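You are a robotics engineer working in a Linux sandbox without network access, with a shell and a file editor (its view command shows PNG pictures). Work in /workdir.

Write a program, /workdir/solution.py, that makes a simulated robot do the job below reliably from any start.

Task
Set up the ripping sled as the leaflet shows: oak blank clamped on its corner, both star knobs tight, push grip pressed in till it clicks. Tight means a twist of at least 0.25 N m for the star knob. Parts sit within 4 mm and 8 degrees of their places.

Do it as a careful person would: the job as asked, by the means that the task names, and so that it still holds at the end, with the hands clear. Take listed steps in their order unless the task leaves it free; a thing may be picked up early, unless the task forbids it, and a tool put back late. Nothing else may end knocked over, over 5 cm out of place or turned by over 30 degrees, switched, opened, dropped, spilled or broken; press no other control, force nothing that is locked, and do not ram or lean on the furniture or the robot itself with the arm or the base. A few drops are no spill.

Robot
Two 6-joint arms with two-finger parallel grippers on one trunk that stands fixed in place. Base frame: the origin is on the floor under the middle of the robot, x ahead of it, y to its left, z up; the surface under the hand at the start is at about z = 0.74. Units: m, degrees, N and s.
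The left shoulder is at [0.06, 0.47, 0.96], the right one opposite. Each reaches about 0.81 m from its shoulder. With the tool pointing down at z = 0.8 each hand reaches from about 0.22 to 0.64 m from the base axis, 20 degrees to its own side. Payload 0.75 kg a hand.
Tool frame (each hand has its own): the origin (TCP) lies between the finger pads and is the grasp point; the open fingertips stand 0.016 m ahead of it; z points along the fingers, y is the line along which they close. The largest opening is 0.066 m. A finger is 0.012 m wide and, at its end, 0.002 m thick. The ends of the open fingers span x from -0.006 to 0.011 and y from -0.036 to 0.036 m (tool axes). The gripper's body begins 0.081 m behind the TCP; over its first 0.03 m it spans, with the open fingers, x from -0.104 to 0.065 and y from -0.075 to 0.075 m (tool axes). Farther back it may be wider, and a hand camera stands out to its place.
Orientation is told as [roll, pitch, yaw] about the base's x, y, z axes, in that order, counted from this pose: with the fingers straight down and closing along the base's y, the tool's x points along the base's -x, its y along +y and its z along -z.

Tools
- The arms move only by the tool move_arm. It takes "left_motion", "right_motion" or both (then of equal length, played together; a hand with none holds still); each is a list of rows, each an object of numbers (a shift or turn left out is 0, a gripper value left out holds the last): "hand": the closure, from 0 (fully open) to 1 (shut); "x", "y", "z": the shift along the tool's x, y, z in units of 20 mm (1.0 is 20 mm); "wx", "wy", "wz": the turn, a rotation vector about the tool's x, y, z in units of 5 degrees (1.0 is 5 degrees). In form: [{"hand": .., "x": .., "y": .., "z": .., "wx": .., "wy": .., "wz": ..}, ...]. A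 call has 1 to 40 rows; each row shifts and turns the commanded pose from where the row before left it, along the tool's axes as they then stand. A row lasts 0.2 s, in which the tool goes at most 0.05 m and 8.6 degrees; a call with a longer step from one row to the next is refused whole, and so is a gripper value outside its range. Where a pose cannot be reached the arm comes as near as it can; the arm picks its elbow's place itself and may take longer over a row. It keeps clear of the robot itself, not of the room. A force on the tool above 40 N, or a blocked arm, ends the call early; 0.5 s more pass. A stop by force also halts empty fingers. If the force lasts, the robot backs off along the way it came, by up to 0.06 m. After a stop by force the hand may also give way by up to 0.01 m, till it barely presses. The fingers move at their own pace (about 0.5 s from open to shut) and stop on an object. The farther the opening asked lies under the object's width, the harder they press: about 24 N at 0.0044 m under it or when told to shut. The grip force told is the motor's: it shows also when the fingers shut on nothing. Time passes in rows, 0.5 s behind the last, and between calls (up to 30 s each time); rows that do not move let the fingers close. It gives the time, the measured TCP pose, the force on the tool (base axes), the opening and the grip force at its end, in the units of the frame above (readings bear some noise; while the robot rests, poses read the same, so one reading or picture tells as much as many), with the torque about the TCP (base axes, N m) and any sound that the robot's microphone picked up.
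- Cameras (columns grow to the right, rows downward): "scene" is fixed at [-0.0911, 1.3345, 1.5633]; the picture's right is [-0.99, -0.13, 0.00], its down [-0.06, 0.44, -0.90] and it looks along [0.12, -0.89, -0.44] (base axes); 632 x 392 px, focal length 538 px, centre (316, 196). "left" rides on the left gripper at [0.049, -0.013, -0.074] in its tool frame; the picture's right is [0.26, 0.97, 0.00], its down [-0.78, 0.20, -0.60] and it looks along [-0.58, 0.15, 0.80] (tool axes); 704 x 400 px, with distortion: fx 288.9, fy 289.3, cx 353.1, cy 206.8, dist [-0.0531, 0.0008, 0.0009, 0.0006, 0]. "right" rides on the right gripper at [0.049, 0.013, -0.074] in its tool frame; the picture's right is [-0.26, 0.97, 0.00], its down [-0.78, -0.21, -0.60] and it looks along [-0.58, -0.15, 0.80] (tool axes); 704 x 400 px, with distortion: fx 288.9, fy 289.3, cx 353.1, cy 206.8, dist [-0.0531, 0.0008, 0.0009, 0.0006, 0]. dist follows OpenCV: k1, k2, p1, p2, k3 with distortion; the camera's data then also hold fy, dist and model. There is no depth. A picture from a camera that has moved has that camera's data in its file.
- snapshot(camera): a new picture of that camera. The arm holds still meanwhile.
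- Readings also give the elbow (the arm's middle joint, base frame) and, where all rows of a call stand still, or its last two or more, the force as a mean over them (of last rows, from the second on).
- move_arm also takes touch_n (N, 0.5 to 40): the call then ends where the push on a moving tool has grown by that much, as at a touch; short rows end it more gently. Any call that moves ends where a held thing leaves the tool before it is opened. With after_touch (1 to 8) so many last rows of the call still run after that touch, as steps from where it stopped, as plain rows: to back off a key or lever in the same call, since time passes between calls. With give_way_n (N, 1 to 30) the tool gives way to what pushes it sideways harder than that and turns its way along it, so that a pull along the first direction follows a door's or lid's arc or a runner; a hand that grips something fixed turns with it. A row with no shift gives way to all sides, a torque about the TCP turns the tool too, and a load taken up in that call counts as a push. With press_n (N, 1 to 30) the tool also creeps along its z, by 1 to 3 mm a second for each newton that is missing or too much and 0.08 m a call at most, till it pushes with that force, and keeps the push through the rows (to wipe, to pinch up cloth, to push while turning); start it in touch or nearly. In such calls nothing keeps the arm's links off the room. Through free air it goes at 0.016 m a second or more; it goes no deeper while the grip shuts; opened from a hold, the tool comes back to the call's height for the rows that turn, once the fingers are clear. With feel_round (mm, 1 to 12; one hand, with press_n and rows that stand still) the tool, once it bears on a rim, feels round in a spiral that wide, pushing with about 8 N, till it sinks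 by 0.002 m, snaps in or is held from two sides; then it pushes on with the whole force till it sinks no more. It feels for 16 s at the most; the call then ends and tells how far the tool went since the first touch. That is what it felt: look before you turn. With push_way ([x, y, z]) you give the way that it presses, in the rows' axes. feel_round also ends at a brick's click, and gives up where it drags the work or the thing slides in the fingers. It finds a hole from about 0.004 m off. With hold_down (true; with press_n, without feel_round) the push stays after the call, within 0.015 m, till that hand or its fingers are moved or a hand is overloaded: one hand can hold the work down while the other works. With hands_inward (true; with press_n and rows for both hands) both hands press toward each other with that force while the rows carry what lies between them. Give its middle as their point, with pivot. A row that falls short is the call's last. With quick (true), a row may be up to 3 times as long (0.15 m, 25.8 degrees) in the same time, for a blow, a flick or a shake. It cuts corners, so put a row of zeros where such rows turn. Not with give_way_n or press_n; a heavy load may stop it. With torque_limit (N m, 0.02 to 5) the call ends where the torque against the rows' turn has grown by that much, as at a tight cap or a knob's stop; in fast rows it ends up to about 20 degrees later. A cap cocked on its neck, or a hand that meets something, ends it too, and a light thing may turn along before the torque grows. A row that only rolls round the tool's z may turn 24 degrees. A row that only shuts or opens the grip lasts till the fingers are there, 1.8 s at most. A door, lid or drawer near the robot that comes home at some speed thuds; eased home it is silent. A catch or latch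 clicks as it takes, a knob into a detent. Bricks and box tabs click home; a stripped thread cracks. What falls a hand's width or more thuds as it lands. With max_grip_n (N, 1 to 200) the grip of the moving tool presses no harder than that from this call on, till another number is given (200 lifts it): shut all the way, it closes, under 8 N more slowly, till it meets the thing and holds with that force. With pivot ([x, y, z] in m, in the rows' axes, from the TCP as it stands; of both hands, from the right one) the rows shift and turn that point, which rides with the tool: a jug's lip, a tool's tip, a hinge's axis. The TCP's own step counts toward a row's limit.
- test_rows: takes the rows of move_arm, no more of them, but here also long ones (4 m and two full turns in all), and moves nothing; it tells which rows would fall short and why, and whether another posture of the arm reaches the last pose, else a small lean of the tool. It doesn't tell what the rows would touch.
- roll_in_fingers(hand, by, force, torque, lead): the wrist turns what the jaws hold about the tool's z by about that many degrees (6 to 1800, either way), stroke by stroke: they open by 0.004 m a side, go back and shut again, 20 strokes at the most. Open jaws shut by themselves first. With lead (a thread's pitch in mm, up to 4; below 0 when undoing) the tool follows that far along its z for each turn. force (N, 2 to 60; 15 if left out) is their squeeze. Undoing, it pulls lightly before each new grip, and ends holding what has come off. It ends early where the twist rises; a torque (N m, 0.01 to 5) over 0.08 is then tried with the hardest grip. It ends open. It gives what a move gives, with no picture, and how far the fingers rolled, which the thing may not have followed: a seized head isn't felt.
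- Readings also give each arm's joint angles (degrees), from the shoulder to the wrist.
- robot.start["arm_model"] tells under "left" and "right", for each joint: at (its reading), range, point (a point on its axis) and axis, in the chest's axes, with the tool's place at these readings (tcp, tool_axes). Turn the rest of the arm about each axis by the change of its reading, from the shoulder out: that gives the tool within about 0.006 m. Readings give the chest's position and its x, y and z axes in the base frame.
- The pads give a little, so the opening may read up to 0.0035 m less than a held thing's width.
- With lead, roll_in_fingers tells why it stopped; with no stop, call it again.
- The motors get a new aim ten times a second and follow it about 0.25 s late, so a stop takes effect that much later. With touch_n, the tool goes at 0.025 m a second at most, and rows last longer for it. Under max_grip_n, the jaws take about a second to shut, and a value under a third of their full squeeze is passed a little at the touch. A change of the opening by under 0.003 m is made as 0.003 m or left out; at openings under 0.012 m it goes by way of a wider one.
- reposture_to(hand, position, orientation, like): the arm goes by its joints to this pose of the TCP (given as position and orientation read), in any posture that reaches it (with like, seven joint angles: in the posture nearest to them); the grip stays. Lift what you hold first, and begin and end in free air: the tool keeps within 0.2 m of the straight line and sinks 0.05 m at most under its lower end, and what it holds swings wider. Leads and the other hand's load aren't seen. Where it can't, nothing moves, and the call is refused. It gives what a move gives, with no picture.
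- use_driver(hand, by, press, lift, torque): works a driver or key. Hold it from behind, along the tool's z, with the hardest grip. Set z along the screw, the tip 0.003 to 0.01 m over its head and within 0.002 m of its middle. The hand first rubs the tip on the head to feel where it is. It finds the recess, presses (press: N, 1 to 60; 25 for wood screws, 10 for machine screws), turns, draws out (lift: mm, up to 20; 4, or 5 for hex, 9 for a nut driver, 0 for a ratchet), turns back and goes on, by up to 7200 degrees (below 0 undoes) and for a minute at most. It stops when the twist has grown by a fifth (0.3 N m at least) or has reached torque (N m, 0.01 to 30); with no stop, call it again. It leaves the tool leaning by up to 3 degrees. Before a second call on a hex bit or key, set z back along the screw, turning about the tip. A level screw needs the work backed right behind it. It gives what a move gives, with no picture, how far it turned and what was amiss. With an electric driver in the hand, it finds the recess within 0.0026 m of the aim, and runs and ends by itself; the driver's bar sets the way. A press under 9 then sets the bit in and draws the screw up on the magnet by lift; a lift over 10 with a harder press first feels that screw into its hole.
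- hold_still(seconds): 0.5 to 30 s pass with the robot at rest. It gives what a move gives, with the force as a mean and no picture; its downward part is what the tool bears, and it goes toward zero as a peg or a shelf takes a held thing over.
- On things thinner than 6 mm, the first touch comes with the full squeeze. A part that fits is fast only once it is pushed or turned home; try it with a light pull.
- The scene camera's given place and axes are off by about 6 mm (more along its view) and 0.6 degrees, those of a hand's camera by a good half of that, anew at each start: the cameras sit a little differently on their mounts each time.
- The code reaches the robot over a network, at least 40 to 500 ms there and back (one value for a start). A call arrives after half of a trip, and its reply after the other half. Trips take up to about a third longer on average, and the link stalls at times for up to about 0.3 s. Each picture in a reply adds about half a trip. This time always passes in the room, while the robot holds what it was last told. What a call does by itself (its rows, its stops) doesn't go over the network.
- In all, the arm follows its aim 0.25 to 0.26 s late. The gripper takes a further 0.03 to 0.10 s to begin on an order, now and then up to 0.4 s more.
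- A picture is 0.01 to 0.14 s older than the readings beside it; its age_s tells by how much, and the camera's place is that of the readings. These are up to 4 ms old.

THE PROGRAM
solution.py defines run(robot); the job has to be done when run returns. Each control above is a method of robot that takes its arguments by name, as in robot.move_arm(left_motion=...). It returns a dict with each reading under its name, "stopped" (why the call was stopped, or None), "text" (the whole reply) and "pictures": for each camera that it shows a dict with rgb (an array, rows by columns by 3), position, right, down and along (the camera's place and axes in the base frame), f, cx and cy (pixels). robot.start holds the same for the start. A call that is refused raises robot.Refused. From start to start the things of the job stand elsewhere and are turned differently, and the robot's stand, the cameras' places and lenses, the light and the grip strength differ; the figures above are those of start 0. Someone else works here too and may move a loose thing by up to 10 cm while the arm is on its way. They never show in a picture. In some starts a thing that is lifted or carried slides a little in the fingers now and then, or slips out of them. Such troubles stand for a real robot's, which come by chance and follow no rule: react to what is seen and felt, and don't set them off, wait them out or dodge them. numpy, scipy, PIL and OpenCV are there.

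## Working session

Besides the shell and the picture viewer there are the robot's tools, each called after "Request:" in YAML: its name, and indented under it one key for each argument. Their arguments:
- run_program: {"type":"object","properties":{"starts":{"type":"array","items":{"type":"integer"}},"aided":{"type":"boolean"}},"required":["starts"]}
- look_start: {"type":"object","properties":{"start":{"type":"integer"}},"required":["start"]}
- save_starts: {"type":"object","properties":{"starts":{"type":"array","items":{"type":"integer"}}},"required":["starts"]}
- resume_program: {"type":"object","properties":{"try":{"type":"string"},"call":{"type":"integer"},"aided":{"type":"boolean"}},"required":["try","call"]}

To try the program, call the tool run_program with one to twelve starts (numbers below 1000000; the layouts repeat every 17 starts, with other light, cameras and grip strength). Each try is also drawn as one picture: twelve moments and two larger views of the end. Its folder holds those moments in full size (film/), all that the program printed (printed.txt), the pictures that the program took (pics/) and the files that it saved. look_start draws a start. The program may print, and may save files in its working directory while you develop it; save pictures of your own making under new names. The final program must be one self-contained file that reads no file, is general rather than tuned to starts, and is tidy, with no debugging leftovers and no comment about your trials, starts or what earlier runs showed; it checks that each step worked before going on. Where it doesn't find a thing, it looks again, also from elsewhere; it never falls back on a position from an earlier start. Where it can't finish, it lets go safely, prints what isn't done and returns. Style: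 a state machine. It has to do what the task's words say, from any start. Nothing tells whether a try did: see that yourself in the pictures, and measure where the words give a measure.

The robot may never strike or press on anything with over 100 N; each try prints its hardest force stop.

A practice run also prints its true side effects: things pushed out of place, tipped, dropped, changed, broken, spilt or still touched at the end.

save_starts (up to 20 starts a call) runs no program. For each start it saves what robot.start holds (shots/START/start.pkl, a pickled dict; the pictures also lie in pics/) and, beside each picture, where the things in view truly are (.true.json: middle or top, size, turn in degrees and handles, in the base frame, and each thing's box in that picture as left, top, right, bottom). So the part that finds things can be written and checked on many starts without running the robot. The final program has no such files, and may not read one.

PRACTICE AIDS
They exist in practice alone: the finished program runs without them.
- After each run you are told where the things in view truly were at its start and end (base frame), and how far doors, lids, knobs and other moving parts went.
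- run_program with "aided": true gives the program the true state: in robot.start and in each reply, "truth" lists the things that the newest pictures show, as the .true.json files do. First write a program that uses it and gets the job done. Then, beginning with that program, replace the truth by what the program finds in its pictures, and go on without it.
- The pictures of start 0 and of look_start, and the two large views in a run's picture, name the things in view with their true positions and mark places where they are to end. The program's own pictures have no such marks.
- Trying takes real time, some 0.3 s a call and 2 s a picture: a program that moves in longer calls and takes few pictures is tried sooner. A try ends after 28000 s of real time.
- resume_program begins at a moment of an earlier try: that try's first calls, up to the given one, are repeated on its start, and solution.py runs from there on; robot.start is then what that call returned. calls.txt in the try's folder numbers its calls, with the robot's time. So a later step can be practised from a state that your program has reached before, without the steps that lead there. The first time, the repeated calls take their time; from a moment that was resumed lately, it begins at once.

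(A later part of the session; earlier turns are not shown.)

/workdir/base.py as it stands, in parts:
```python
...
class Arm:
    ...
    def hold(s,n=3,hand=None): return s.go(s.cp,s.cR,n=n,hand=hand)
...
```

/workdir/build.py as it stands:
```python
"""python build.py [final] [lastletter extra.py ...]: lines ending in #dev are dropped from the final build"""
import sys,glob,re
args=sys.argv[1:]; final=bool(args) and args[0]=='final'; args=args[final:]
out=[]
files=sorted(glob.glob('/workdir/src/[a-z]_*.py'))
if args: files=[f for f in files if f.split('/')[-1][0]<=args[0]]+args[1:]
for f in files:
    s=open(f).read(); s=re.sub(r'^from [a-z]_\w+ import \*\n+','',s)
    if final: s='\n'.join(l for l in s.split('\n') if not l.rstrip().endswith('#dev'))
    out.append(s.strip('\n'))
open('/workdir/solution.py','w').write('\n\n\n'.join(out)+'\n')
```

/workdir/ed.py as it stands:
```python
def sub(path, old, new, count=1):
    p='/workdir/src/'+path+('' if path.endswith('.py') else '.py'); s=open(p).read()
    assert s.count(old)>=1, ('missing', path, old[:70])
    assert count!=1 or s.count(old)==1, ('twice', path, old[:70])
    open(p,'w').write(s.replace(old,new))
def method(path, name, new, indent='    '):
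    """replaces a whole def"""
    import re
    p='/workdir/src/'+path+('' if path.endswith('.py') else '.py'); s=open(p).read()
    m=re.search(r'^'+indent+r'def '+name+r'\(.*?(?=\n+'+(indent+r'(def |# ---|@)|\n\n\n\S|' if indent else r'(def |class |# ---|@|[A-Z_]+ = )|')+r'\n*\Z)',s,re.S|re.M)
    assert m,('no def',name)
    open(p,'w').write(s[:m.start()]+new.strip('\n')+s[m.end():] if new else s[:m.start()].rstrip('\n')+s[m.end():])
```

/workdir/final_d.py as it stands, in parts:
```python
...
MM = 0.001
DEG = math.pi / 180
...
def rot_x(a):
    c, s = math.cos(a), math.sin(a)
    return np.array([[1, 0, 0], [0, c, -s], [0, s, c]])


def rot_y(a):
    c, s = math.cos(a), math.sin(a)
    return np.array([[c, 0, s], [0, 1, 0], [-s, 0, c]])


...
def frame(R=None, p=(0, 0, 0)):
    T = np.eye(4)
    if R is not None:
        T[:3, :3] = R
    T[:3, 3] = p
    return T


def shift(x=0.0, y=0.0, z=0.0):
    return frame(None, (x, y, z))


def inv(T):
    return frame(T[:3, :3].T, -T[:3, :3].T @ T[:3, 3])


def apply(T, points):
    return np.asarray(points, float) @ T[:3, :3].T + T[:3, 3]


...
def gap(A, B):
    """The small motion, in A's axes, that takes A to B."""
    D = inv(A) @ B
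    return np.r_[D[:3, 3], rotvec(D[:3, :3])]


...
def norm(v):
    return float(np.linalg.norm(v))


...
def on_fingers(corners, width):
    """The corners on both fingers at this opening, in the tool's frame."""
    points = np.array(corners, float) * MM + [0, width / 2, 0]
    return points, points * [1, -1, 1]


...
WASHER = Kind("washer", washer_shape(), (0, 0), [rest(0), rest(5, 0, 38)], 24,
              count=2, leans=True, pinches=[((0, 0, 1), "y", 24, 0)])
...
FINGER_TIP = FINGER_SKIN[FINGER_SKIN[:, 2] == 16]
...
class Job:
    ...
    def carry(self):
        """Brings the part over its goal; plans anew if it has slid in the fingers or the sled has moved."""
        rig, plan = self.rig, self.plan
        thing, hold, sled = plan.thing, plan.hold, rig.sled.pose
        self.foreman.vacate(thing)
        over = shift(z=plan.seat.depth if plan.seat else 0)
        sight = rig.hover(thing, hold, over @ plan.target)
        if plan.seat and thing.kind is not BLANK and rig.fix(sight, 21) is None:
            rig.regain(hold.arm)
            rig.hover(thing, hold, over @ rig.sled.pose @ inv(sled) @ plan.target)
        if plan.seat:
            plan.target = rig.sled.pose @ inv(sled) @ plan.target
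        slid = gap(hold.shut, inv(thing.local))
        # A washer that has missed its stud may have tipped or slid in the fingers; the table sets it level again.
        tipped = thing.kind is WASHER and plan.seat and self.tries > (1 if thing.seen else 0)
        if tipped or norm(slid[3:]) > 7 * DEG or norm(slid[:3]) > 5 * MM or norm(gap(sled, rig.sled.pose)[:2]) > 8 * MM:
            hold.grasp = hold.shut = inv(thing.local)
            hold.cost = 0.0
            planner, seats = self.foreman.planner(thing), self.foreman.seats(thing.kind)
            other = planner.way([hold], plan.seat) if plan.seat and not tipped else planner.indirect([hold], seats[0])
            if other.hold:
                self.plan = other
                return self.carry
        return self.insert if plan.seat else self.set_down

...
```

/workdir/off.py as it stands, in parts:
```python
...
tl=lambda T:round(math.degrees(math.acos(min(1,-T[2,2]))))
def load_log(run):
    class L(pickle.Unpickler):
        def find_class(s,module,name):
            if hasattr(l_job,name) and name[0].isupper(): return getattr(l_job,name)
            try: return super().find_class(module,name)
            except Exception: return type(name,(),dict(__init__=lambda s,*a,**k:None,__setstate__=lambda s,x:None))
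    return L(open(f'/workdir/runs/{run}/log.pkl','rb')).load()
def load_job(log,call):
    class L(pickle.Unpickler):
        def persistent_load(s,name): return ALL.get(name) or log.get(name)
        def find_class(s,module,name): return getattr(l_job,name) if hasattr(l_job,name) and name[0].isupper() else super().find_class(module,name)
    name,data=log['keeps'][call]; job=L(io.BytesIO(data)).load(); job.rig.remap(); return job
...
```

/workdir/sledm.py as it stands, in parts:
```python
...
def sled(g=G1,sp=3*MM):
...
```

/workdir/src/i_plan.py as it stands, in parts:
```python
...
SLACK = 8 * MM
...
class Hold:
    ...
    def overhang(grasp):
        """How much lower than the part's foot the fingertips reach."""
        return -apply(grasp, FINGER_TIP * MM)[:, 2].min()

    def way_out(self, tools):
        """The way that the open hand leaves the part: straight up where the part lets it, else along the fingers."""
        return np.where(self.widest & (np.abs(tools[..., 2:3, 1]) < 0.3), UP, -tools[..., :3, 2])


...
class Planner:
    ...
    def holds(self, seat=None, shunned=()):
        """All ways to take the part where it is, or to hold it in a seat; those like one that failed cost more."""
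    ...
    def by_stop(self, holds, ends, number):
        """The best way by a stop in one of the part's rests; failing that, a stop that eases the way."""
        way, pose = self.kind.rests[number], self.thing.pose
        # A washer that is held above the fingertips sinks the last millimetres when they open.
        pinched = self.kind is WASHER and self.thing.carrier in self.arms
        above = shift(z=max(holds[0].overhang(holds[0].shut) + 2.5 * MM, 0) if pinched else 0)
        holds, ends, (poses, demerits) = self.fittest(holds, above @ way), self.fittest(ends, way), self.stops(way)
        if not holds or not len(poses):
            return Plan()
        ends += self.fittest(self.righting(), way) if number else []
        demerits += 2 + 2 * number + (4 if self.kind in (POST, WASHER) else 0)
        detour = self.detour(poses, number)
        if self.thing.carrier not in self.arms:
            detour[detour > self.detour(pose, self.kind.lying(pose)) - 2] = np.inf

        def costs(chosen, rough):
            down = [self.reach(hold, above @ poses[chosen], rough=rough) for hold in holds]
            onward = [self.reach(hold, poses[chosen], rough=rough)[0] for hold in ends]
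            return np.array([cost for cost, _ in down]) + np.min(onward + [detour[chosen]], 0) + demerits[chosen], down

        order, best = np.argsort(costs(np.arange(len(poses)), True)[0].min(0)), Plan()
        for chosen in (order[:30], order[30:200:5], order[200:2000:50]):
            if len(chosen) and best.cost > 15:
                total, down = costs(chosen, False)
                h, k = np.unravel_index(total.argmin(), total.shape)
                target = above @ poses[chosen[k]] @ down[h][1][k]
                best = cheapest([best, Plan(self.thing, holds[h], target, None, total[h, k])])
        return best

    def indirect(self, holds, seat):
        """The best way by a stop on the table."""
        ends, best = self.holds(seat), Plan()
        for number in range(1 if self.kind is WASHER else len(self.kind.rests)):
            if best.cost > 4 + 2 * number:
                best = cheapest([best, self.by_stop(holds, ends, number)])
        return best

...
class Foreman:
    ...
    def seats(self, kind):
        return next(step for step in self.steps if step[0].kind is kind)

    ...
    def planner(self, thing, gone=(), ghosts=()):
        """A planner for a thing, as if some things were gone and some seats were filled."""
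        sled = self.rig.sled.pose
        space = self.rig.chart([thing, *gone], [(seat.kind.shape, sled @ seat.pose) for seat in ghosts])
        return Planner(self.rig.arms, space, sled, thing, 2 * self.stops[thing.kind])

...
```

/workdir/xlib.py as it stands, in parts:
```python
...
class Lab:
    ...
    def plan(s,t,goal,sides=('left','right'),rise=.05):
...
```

View /workdir/v/a.png

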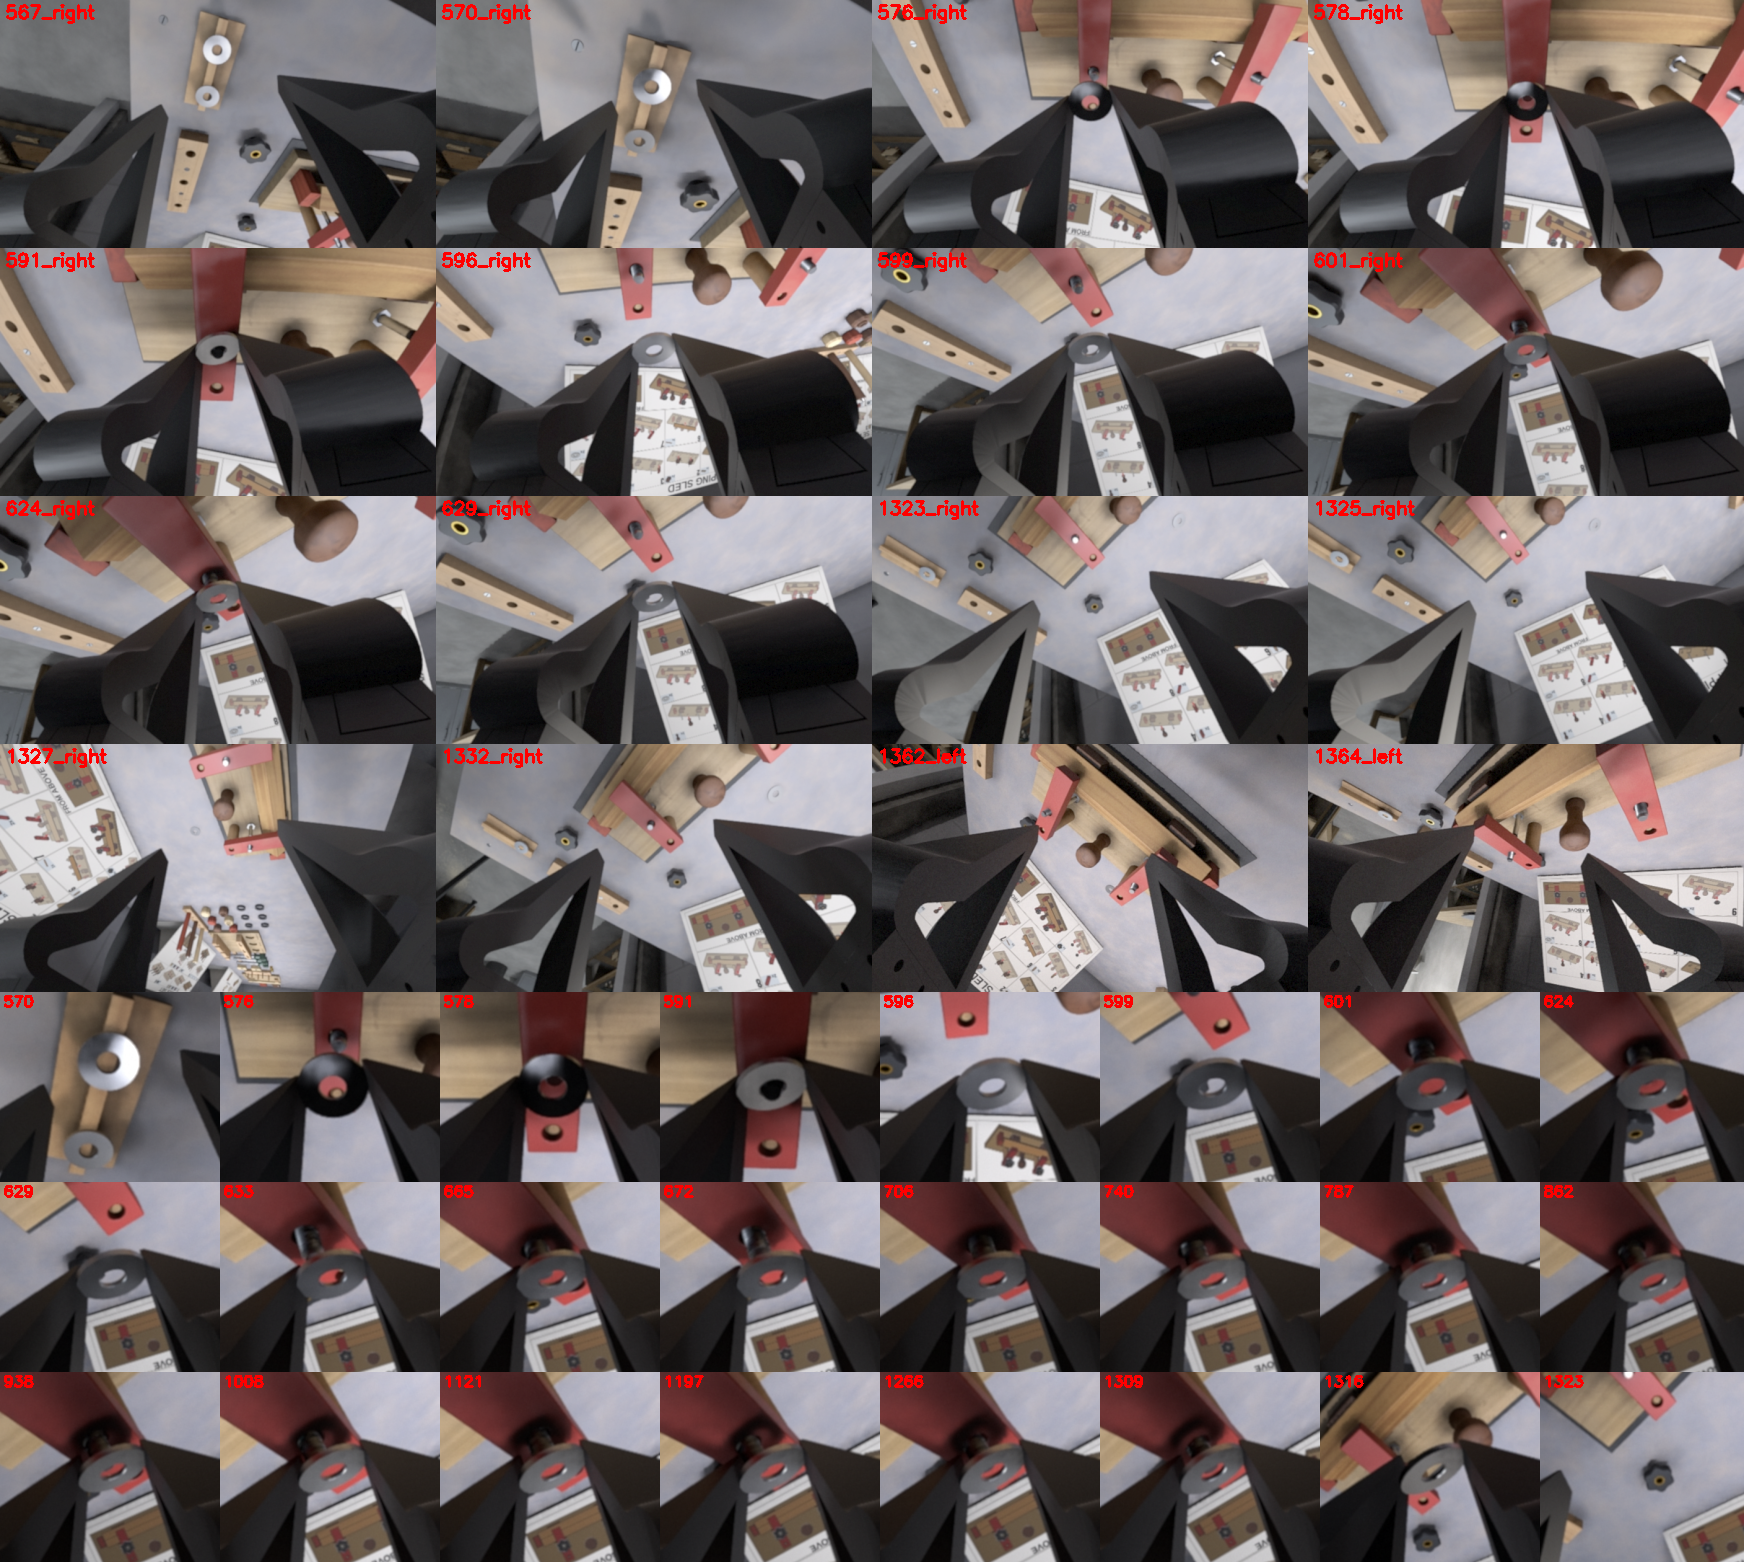

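```bash
cd /workdir && cat > t104.py <<'E'
from off import *
log=load_log('055_start200')
for tip,roll in eval(sys.argv[1]):
    job=load_job(log,613); p=job.plan; th,hold=p.thing,p.hold
    mid=shift(*WASHER.middle)
    th.local=th.local@mid@frame(inv(th.local)[:3,:3]@rot_y(tip*DEG)@rot_x(roll*DEG)@th.local[:3,:3])@inv(mid)
    g=inv(th.local); hold.grasp=hold.shut=g; hold.cost=0.
    o=job.foreman.planner(th).indirect([hold],job.foreman.seats(WASHER)[0])
    print(tip,roll,'plan',o.cost if o.hold is None else (round(float(o.cost),1),o.target[:3,3]/MM,tl(o.target@g)),flush=True)
E
(./py t104.py "[(27,0),(27,8)]" > v/o1.txt 2>&1 & ./py t104.py "[(-27,0),(-27,8)]" > v/o2.txt 2>&1; wait); cat v/o1.txt v/o2.txt
cat > e9.py <<'E'
from ed import *
sub('i_plan', '''        pinched = self.kind is WASHER and self.thing.carrier in self.arms
        above = shift(z=max(holds[0].overhang(holds[0].shut) + 2.5 * MM, 0) if pinched else 0)
''', '''        pinched = self.kind is WASHER and self.thing.carrier in self.arms
        above = shift(z=max(2.5 * MM - holds[0].lowest(), 0) if pinched else 0)
''')
sub('i_plan', '''    def way_out(self, tools):''', '''    def lowest(self):
        """The height over the part's foot of the lower fingertip, once the fingers have let go."""
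        return apply(self.shut, np.vstack(on_fingers(FINGER_TIP, self.width + SLACK)))[:, 2].min()

    def way_out(self, tools):''')
sub('l_job', '''        tipped = thing.kind is WASHER and plan.seat and self.tries > (1 if thing.seen else 0)
        if tipped or norm(slid[3:]) > 7 * DEG or norm(slid[:3]) > 5 * MM or norm(gap(sled, rig.sled.pose)[:2]) > 8 * MM:
''', '''        tipped = thing.kind is WASHER and plan.seat and self.tries > (0 if askew or not thing.seen else 1)
        if tipped or askew or norm(slid[:3]) > 5 * MM or norm(gap(sled, rig.sled.pose)[:2]) > 8 * MM:
''')
sub('l_job', '''        slid = gap(hold.shut, inv(thing.local))
''', '''        slid = gap(hold.shut, inv(thing.local))
        askew = norm(slid[3:]) > 7 * DEG
''')
E
./py e9.py; echo AFTER; (./py t104.py "[(27,8),(42,14),(0,0),(55,-10)]" > v/o1.txt 2>&1 & ./py t104.py "[(-27,8),(-42,-14),(0,12),(-55,10)]" > v/o2.txt 2>&1; wait); cat v/o1.txt v/o2.txt; grep -n "def next_move" -A50 src/i_plan.py | cut -d- -f2-
```

```text
27 0 plan (23.8, array([ 350. , -250. ,  745.7]), 28)
27 8 plan inf
-27 0 plan (23.4, array([ 350. , -250. ,  745.5]), 26)
-27 8 plan inf
AFTER
27 8 plan (23.9, array([ 350. , -250. ,  748.4]), 30)
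42 14 plan (25.3, array([ 350. , -250. ,  750.5]), 45)
0 0 plan (22.8, array([ 350. , -250. ,  744.3]), 1)
55 -10 plan inf
-27 8 plan (23.5, array([ 350. , -250. ,  748.2]), 27)
-42 -14 plan (24.5, array([ 350. , -250. ,  749.9]), 42)
0 12 plan (22.9, array([ 350. , -250. ,  747.9]), 13)
-55 10 plan inf
362:    def next_move(self, seats):
        """The plan to follow next, given the seats whose turn it is; None if there is none."""
        due = self.loose(seats[0].kind)
        return (self.rescue() or self.unblock([thing for thing in due if not self.planner(thing, due).holds()])
                or self.deliver(seats) or self.unblock(due))

    def rescue(self):
        """A plan to move a later part now, or what is in its way, if the parts before it would put it out of reach."""
        for step in self.steps:
            ghosts = self.before(step)
            for thing in self.loose(step[0].kind) if ghosts else ():
                fresh = thing not in self.prospects
                if fresh:
                    gone = [other for seat in ghosts for other in self.loose(seat.kind)]
                    holds = self.planner(thing, gone, ghosts + step[:2 * len(step) - 2]).holds()
                    self.prospects[thing] = holds[0].cost if holds and not self.astray(thing) else np.inf
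                prospect, plan = self.prospects[thing], Plan()
                holds = self.planner(thing).holds(shunned=self.shunned) if prospect > 8 else []
                if holds and holds[0].cost < max(prospect - 3, 2 * prospect - 13):
                    planner = self.planner(thing, ghosts=ghosts)
                    plan = cheapest(planner.indirect(holds, seat) for seat in step)
                elif fresh and prospect == np.inf:
                    plan = self.unblock([thing]) or plan
                if plan.cost < 20 + prospect:
                    say("rescue", thing.kind.name, float(prospect), float(plan.cost))  #dev
                    del self.prospects[thing]
                    self.prospects.pop(plan.thing, None)
                    return plan
        return None

    def deliver(self, seats):
        """The plan that best gets a loose part on its way to one of these seats, with an eye to its twin."""
        plans = {}
        for thing in self.loose(seats[0].kind):
            planner = self.planner(thing)
            holds = planner.holds(shunned=self.shunned)
            plans.update({(thing, seat): (planner, holds, planner.direct(holds, seat)) for seat in seats})

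        def cost(pair):
            rest = sum(min(plans[other][2].cost, 12) for other in plans if not set(other) & set(pair))
            far = norm(pair[0].middle - apply(self.rig.sled.pose, pair[1].pose[:3, 3]))
            return min(plans[pair][2].cost, 12) + 0.99 * rest + 0.01 * far - 24 * self.astray(pair[0])

        for thing, seat in sorted(plans, key=cost):
            planner, holds, _ = plans[thing, seat]
            plan = planner.way(holds, seat)
            if plan.hold:
                return plan
        return None

    def removable(self, thing):
```

```bash
cd /workdir && python build.py final && ./py lint.py; grep -nE "\bsay\(|LOG|#dev|shown\(|keep\(|tell_plan|traceback|open\(|pickle|forced" solution.py; python -c "import solution" && cp solution.py final_e.py && cp -r src old_src22; diff final_d.py final_e.py
```

```text
unused []
unknown attrs ['BINS', 'CELL', 'FAR', 'LAYER', 'LIFT', 'MOST_REMOVALS', 'MOST_SEARCHES', 'MOST_STATES', 'MOST_STOPS', 'MOST_TROUBLES', 'SCATTER', 'X']
long lines []
1491a1492,1495
>     def lowest(self):
>         """The height over the part's foot of the lower fingertip, once the fingers have let go."""
>         return apply(self.shut, np.vstack(on_fingers(FINGER_TIP, self.width + SLACK)))[:, 2].min()
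> 
1711c1715
<         above = shift(z=max(holds[0].overhang(holds[0].shut) + 2.5 * MM, 0) if pinched else 0)
---
>         above = shift(z=max(2.5 * MM - holds[0].lowest(), 0) if pinched else 0)
2738a2743
>         askew = norm(slid[3:]) > 7 * DEG
2740,2741c2745,2746
<         tipped = thing.kind is WASHER and plan.seat and self.tries > (1 if thing.seen else 0)
<         if tipped or norm(slid[3:]) > 7 * DEG or norm(slid[:3]) > 5 * MM or norm(gap(sled, rig.sled.pose)[:2]) > 8 * MM:
---
>         tipped = thing.kind is WASHER and plan.seat and self.tries > (0 if askew or not thing.seen else 1)
>         if tipped or askew or norm(slid[:3]) > 5 * MM or norm(gap(sled, rig.sled.pose)[:2]) > 8 * MM:
```

Request:
run_program:
  starts: [219,220,221,222,223,224]

```text
start 219: the program ran to its end; ended at 1927 s after 1071 calls; force stops 0; side effects: none; picture: runs/060_start219/film.png
truly, at the start (base frame, m): vee block middle [0.563, 0.194, 0.755], turned -11.0 degrees; end stop middle [0.345, 0.157, 0.766], turned -142.0 degrees; heel post middle [0.643, -0.189, 0.777], turned -75.0 degrees; clamp bar middle [0.377, 0.302, 0.748], turned 12.0 degrees; washer middle [0.327, -0.308, 0.753], turned -100.0 degrees; vee block middle [0.401, 0.399, 0.755], turned 144.0 degrees; end stop middle [0.476, 0.192, 0.766], turned -163.0 degrees; heel post middle [0.625, -0.05, 0.777], turned -76.0 degrees; clamp bar middle [0.642, 0.066, 0.748], turned -135.0 degrees; washer middle [0.378, -0.31, 0.753], turned -90.0 degrees; short oak blank middle [0.334, -0.039, 0.755], turned 77.0 degrees; star knob middle [0.327, -0.232, 0.751], turned 15.0 degrees; star knob middle [0.518, -0.241, 0.751], turned 125.0 degrees; push grip middle [0.691, -0.336,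 0.755], turned -13.0 degrees; ripping sled middle [0.492, -0.025, 0.79], turned -90.0 degrees
truly, at the end (base frame, m): end stop middle [0.452, -0.158, 0.773], turned -92.0 degrees; heel post middle [0.529, -0.101, 0.785], turned -123.0 degrees; clamp bar middle [0.494, 0.039, 0.818], turned -91.0 degrees; end stop middle [0.458, 0.099, 0.773], turned 89.0 degrees; heel post middle [0.532, 0.039, 0.785], turned -51.0 degrees; clamp bar middle [0.491, -0.101, 0.818], turned -90.0 degrees; washer middle [0.498, 0.039, 0.827], turned 125.0 degrees; short oak blank middle [0.454, -0.03, 0.79], turned -91.0 degrees; star knob middle [0.498, 0.039, 0.84], turned -117.0 degrees; star knob middle [0.495, -0.101, 0.84], turned -105.0 degrees; push grip middle [0.525, -0.031, 0.787], turned 154.0 degrees; rubber ring middle [0.538, 0.45, 0.744], turned -90.0 degrees; rubber ring middle [0.538, 0.518, 0.744], turned -90.0 degrees; rubber ring middle [0.538, 0.382, 0.744], turned -90.0 degrees; rubber ring middle [0.602, 0.45, 0.744], turned -90.0 degrees; rubber ring middle [0.602, 0.518, 0.744], turned -90.0 degrees
The sled is set up.

start 220: the program ran to its end; ended at 2813 s after 1430 calls; force stops 0; side effects: none; picture: runs/060_start220/film.png
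truly, at the start (base frame, m): vee block middle [0.637, 0.08, 0.755], turned -40.0 degrees; end stop middle [0.492, 0.224, 0.766], turned -128.0 degrees; heel post middle [0.437, -0.181, 0.777], turned 45.0 degrees; clamp bar middle [0.406, 0.46, 0.748], turned -128.0 degrees; washer middle [0.322, -0.26, 0.753], turned -90.0 degrees; vee block middle [0.331, 0.308, 0.755], turned 76.0 degrees; end stop middle [0.573, 0.261, 0.766], turned -158.0 degrees; heel post middle [0.654, -0.1, 0.777], turned -176.0 degrees; clamp bar middle [0.484, 0.316, 0.748], turned -26.0 degrees; washer middle [0.383, -0.258, 0.753], turned -92.0 degrees; short oak blank middle [0.328, 0.039, 0.755], turned -74.0 degrees; star knob middle [0.335, -0.154, 0.751], turned -50.0 degrees; star knob middle [0.599, -0.169, 0.751], turned 20.0 degrees; push grip middle [0.596, -0.295, 0.755], turned -45.0 degrees; ripping sled middle [0.492, 0.025, 0.79], turned -90.0 degrees
truly, at the end (base frame, m): end stop middle [0.417, 0.127, 0.773], turned -84.0 degrees; heel post middle [0.497, 0.074, 0.785], turned -143.0 degrees; clamp bar middle [0.46, 0.071, 0.818], turned -84.0 degrees; vee block middle [0.422, 0.068, 0.768], turned 95.0 degrees; end stop middle [0.439, -0.131, 0.773], turned -85.0 degrees; heel post middle [0.509, -0.065, 0.785], turned 160.0 degrees; short oak blank middle [0.428, -0.004, 0.79], turned 95.0 degrees; star knob middle [0.464, 0.072, 0.84], turned -23.0 degrees; rubber ring middle [0.538, 0.432, 0.744], turned -90.0 degrees; rubber ring middle [0.538, 0.5, 0.744], turned -90.0 degrees; rubber ring middle [0.538, 0.568, 0.744], turned -90.0 degrees; rubber ring middle [0.602, 0.432, 0.744], turned -90.0 degrees; rubber ring middle [0.602, 0.5, 0.744], turned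 -90.0 degrees; rubber ring middle [0.602, 0.568, 0.744], turned -90.0 degrees
The sled is set up.

start 221: the program ran to its end; ended at 1605 s after 964 calls; force stops 0; side effects: none; picture: runs/060_start221/film.png
truly, at the start (base frame, m): vee block middle [0.355, 0.306, 0.755], turned 127.0 degrees; end stop middle [0.27, 0.108, 0.766], turned -84.0 degrees; heel post middle [0.305, -0.371, 0.777], turned 108.0 degrees; clamp bar middle [0.601, 0.106, 0.748], turned 57.0 degrees; washer middle [0.272, -0.31, 0.753], turned -90.0 degrees; vee block middle [0.407, 0.209, 0.755], turned 29.0 degrees; end stop middle [0.309, 0.393, 0.766], turned -140.0 degrees; heel post middle [0.547, -0.241, 0.777], turned -81.0 degrees; clamp bar middle [0.59, 0.21, 0.748], turned -169.0 degrees; washer middle [0.328, -0.31, 0.753], turned -90.0 degrees; short oak blank middle [0.328, -0.056, 0.755], turned -88.0 degrees; star knob middle [0.494, -0.236, 0.751], turned -93.0 degrees; star knob middle [0.608, -0.155, 0.751], turned 36.0 degrees; push grip middle [0.364, -0.303, 0.755], turned 150.0 degrees; ripping sled middle [0.442, -0.025, 0.79], turned -90.0 degrees; rubber ring middle [0.488, 0.382, 0.744], turned -90.0 degrees
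truly, at the end (base frame, m): vee block middle [0.405, 0.045, 0.768], turned -90.0 degrees; end stop middle [0.404, -0.154, 0.773], turned -91.0 degrees; heel post middle [0.48, -0.095, 0.785], turned -11.0 degrees; clamp bar middle [0.442, -0.096, 0.818], turned -89.0 degrees; vee block middle [0.404, -0.095, 0.768], turned 90.0 degrees; end stop middle [0.406, 0.104, 0.773], turned -91.0 degrees; heel post middle [0.481, 0.045, 0.785], turned -147.0 degrees; clamp bar middle [0.443, 0.044, 0.818], turned -91.0 degrees; washer middle [0.447, 0.045, 0.827], turned 83.0 degrees; short oak blank middle [0.404, -0.026, 0.79], turned -90.0 degrees; star knob middle [0.446, -0.095, 0.84], turned 139.0 degrees; star knob middle [0.447, 0.045, 0.84], turned -1.0 degrees; push grip middle [0.475, -0.025, 0.787], turned -53.0 degrees; rubber ring middle [0.488, 0.45, 0.744], turned -90.0 degrees; rubber ring middle [0.488, 0.382, 0.744], turned -90.0 degrees; rubber ring middle [0.488, 0.518, 0.744], turned -90.0 degrees
The sled is set up.

start 222: the program ran to its end; ended at 1877 s after 1099 calls; force stops 0; side effects: none; picture: runs/060_start222/film.png
truly, at the start (base frame, m): vee block middle [0.322, 0.223, 0.755], turned 28.0 degrees; end stop middle [0.659, 0.033, 0.766], turned 42.0 degrees; heel post middle [0.664, -0.232, 0.777], turned -154.0 degrees; clamp bar middle [0.644, 0.099, 0.748], turned -117.0 degrees; washer middle [0.322, -0.26, 0.753], turned -90.0 degrees; vee block middle [0.342, 0.369, 0.755], turned 88.0 degrees; end stop middle [0.438, 0.259, 0.766], turned 153.0 degrees; heel post middle [0.431, -0.191, 0.777], turned 36.0 degrees; clamp bar middle [0.495, 0.272, 0.748], turned 17.0 degrees; washer middle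 [0.378, -0.26, 0.753], turned -90.0 degrees; short oak blank middle [0.33, -0.013, 0.755], turned -74.0 degrees; star knob middle [0.646, -0.046, 0.751], turned 11.0 degrees; star knob middle [0.538, -0.178, 0.751], turned -15.0 degrees; push grip middle [0.688, -0.155, 0.755], turned -26.0 degrees; rubber ring middle [0.538, 0.432, 0.744], turned -90.0 degrees; rubber ring middle [0.602, 0.432, 0.744], turned -90.0 degrees
truly, at the end (base frame, m): vee block middle [0.449, 0.097, 0.768], turned 91.0 degrees; end stop middle [0.454, -0.102, 0.773], turned -89.0 degrees; heel post middle [0.528, -0.041, 0.785], turned 176.0 degrees; clamp bar middle [0.49, -0.042, 0.818], turned -89.0 degrees; washer middle [0.491, 0.097, 0.827], turned 144.0 degrees; end stop middle [0.447, 0.156, 0.773], turned -88.0 degrees; heel post middle [0.525, 0.099, 0.785], turned 0.0 degrees; clamp bar middle [0.487, 0.098, 0.818], turned -89.0 degrees; short oak blank middle [0.451, 0.026, 0.79], turned 91.0 degrees; star knob middle [0.491, 0.098, 0.84], turned -87.0 degrees; star knob middle [0.494, -0.042, 0.84], turned 53.0 degrees; push grip middle [0.521, 0.029, 0.787], turned 168.0 degrees; rubber ring middle [0.538, 0.432, 0.744], turned -90.0 degrees; rubber ring middle [0.602, 0.432, 0.744], turned -90.0 degrees; rubber ring middle [0.602, 0.568, 0.744], turned -90.0 degrees
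The sled is set up.

start 223: the program ran to its end; ended at 1844 s after 898 calls; force stops 0; side effects: none; picture: runs/060_start223/film.png
truly, at the start (base frame, m): vee block middle [0.552, -0.109, 0.755], turned -2.0 degrees; end stop middle [0.286, 0.077, 0.766], turned -140.0 degrees; heel post middle [0.431, -0.476, 0.777], turned 90.0 degrees; clamp bar middle [0.618, 0.088, 0.748], turned -117.0 degrees; washer middle [0.272, -0.41, 0.753], turned -90.0 degrees; vee block middle [0.291, -0.006, 0.755], turned 143.0 degrees; end stop middle [0.336, 0.156, 0.766], turned 13.0 degrees; heel post middle [0.626, -0.367, 0.777], turned 177.0 degrees; clamp bar middle [0.296, 0.252, 0.748], turned 97.0 degrees; washer middle [0.328, -0.41, 0.753], turned -90.0 degrees; short oak blank middle [0.29, -0.179, 0.755], turned -89.0 degrees; star knob middle [0.54, -0.326, 0.751], turned -52.0 degrees; star knob middle [0.587, -0.23, 0.751], turned 0.0 degrees; push grip middle [0.409, -0.33, 0.755], turned -173.0 degrees; ripping sled middle [0.442, -0.125, 0.79], turned -90.0 degrees; rubber ring middle [0.488, 0.282, 0.744], turned -90.0 degrees
truly, at the end (base frame, m): vee block middle [0.408, -0.196, 0.768], turned 90.0 degrees; end stop middle [0.407, -0.255, 0.773], turned 90.0 degrees; heel post middle [0.483, -0.056, 0.785], turned -30.0 degrees; clamp bar middle [0.445, -0.196, 0.818], turned -89.0 degrees; washer middle [0.45, -0.057, 0.827], turned 99.0 degrees; vee block middle [0.407, -0.056, 0.768], turned -90.0 degrees; end stop middle [0.408, 0.003, 0.773], turned 90.0 degrees; heel post middle [0.483, -0.196, 0.785], turned -64.0 degrees; clamp bar middle [0.445, -0.056, 0.818], turned -90.0 degrees; washer middle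 [0.449, -0.197, 0.827], turned -112.0 degrees; short oak blank middle [0.408, -0.128, 0.79], turned 90.0 degrees; star knob middle [0.45, -0.056, 0.84], turned 67.0 degrees; star knob middle [0.45, -0.196, 0.84], turned -161.0 degrees; push grip middle [0.478, -0.126, 0.787], turned 174.0 degrees; rubber ring middle [0.488, 0.282, 0.744], turned -90.0 degrees; rubber ring middle [0.552, 0.282, 0.744], turned -90.0 degrees
The sled is set up.

start 224: the program ran to its end; ended at 2332 s after 1401 calls; force stops 0; side effects: none; picture: runs/060_start224/film.png
truly, at the start (base frame, m): vee block middle [0.507, 0.344, 0.755], turned 71.0 degrees; end stop middle [0.383, 0.112, 0.766], turned -74.0 degrees; heel post middle [0.474, -0.408, 0.777], turned 2.0 degrees; clamp bar middle [0.531, 0.258, 0.748], turned -52.0 degrees; washer middle [0.382, -0.362, 0.753], turned -85.0 degrees; vee block middle [0.471, 0.131, 0.755], turned -92.0 degrees; end stop middle [0.417, 0.19, 0.766], turned 136.0 degrees; heel post middle [0.356, -0.137, 0.777], turned 100.0 degrees; clamp bar middle [0.656, 0.204, 0.748], turned -57.0 degrees; short oak blank middle [0.416, -0.169, 0.755], turned -84.0 degrees; star knob middle [0.571, -0.287, 0.751], turned -95.0 degrees; star knob middle [0.498, -0.303, 0.751], turned 48.0 degrees; push grip middle [0.713, -0.284, 0.755], turned -21.0 degrees; ripping sled middle [0.542, -0.075, 0.79], turned -90.0 degrees
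truly, at the end (base frame, m): vee block middle [0.504, -0.01, 0.768], turned -88.0 degrees; end stop middle [0.51, -0.208, 0.773], turned -89.0 degrees; heel post middle [0.58, -0.007, 0.785], turned -55.0 degrees; clamp bar middle [0.542, -0.009, 0.818], turned -88.0 degrees; washer middle [0.55, -0.148, 0.827], turned 115.0 degrees; vee block middle [0.508, -0.149, 0.768], turned -88.0 degrees; end stop middle [0.502, 0.05, 0.773], turned -88.0 degrees; heel post middle [0.584, -0.147, 0.785], turned 85.0 degrees; clamp bar middle [0.546, -0.149, 0.818], turned -88.0 degrees; short oak blank middle [0.506, -0.08, 0.79], turned 92.0 degrees; star knob middle [0.55, -0.148, 0.84], turned 36.0 degrees; star knob middle [0.546, -0.008, 0.84], turned -149.0 degrees; push grip middle [0.576, -0.077, 0.787], turned -114.0 degrees; rubber ring middle [0.588, 0.468, 0.744], turned -90.0 degrees; rubber ring middle [0.588, 0.4, 0.744], turned -90.0 degrees; rubber ring middle [0.588, 0.332, 0.744], turned -90.0 degrees
The sled is set up.
```

```bash
cd /workdir && ls && ls -d runs/060* 2>/dev/null; cmp solution.py final_e.py && echo same; cat pe.py
```

```text
armfit.py
base.py
build.py
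cal13.py
col.py
dev.py
dev_mod.py
e1.py
e2.py
e3.py
e4.py
e5.py
e6.py
e7.py
e8.py
e9.py
e_beh.py
e_snug.py
e_snug2.py
e_str.py
ed.py
extra_w.txt
final_a.py
final_b.py
final_c.py
final_d.py
final_e.py
fingerfit.py
fitlib.py
jl.py
lay.py
lg.sh
lint.py
mkres.py
mont.py
off.py
off_patch.py
old_h_plan.py
old_src10
old_src11
old_src12
old_src13
old_src14
old_src15
old_src16
old_src17
old_src18
old_src19
old_src20
old_src21
old_src22
old_src4
old_src5
old_src6
old_src7
old_src8
old_src9
partfit.py
pc.py
pe.py
pics
pl.py
pm.py
po.py
py
pz.py
runs
shots
show.py
sk.sh
sledfit.py
sledm.py
solution.py
src
start0
t1.py
t10.py
t100.py
t101.py
t102.py
t103.py
t104.py
t11.py
t12.py
t13.py
t14.py
t15.py
t16.py
t17.py
t18.py
t19.py
t2.py
t20.py
t21.py
t22.py
t23.py
t24.py
t25.py
t26.py
t27.py
t28.py
t29.py
t3.py
t30.py
t31.py
t31.sh
t32.py
t33.py
t34.py
t35.py
t36.py
t37.py
t38.py
t39.py
t4.py
t40.py
t41.py
t42.py
t43.py
t44.py
t45.py
t46.py
t47.py
t48.py
t49.py
t5.py
t50.py
t51.py
t52.py
t53.py
t54.py
t55.py
t56.py
t57.py
t58.py
t59.py
t6.py
t60.py
t61.py
t62.py
t63.py
t64.py
t65.py
t66.py
t7.py
t8.py
t9.py
t90.py
t91.py
t92.py
t93.py
t94.py
t95.py
t96.py
t97.py
t98.py
t99.py
tfind.py
v
vis.py
x1.py
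x10.txt
x11.py
x2.py
x3.py
x4.py
x6.py
x7.py
x8.py
x9.txt
x9b.txt
x9c.txt
xlib.py
runs/060_start219
runs/060_start220
runs/060_start221
runs/060_start222
runs/060_start223
runs/060_start224
same
"""pe.py RUN...: for each run, its highest late pictures"""
import sys,glob,cv2,json,numpy as np
num=lambda f:int(f.split('/')[-1].split('_')[0])
ims=[]
for run in sys.argv[1:]:
    files=sorted(glob.glob(f'runs/{run}/pics/*.png'),key=num)
    z=[json.load(open(f[:-3]+'json'))['position'][2] for f in files]
    late=[f for f,h in zip(files,z) if h>0.96][-3:]
    for f in late:
        im=cv2.imread(f)[:330,60:660]; im=np.uint8(255*(im/255.)**0.7)
        cv2.putText(im,run[-3:]+' '+f.split('/')[-1][:-4],(5,18),0,.6,(0,0,255),2); ims.append(im)
cv2.imwrite('v/a.png',np.vstack([np.hstack(ims[i:i+3]) for i in range(0,len(ims),3)]))
```

```bash
cd /workdir && ./py pe.py 060_start219 060_start220 060_start221 && cp v/a.png v/a1.png && ./py pe.py 060_start222 060_start223 060_start224 && cp v/a.png v/a2.png; ls runs/060_start220; cat runs/060_start220/printed.txt | tail -40; wc -l runs/060_start2*/calls.txt
```

```text
calls.txt
film
film.png
pics
printed.txt
solution.py
The sled is set up.
  1071 runs/060_start219/calls.txt
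  1430 runs/060_start220/calls.txt
   964 runs/060_start221/calls.txt
  1099 runs/060_start222/calls.txt
   898 runs/060_start223/calls.txt
  1401 runs/060_start224/calls.txt
  6863 total
```

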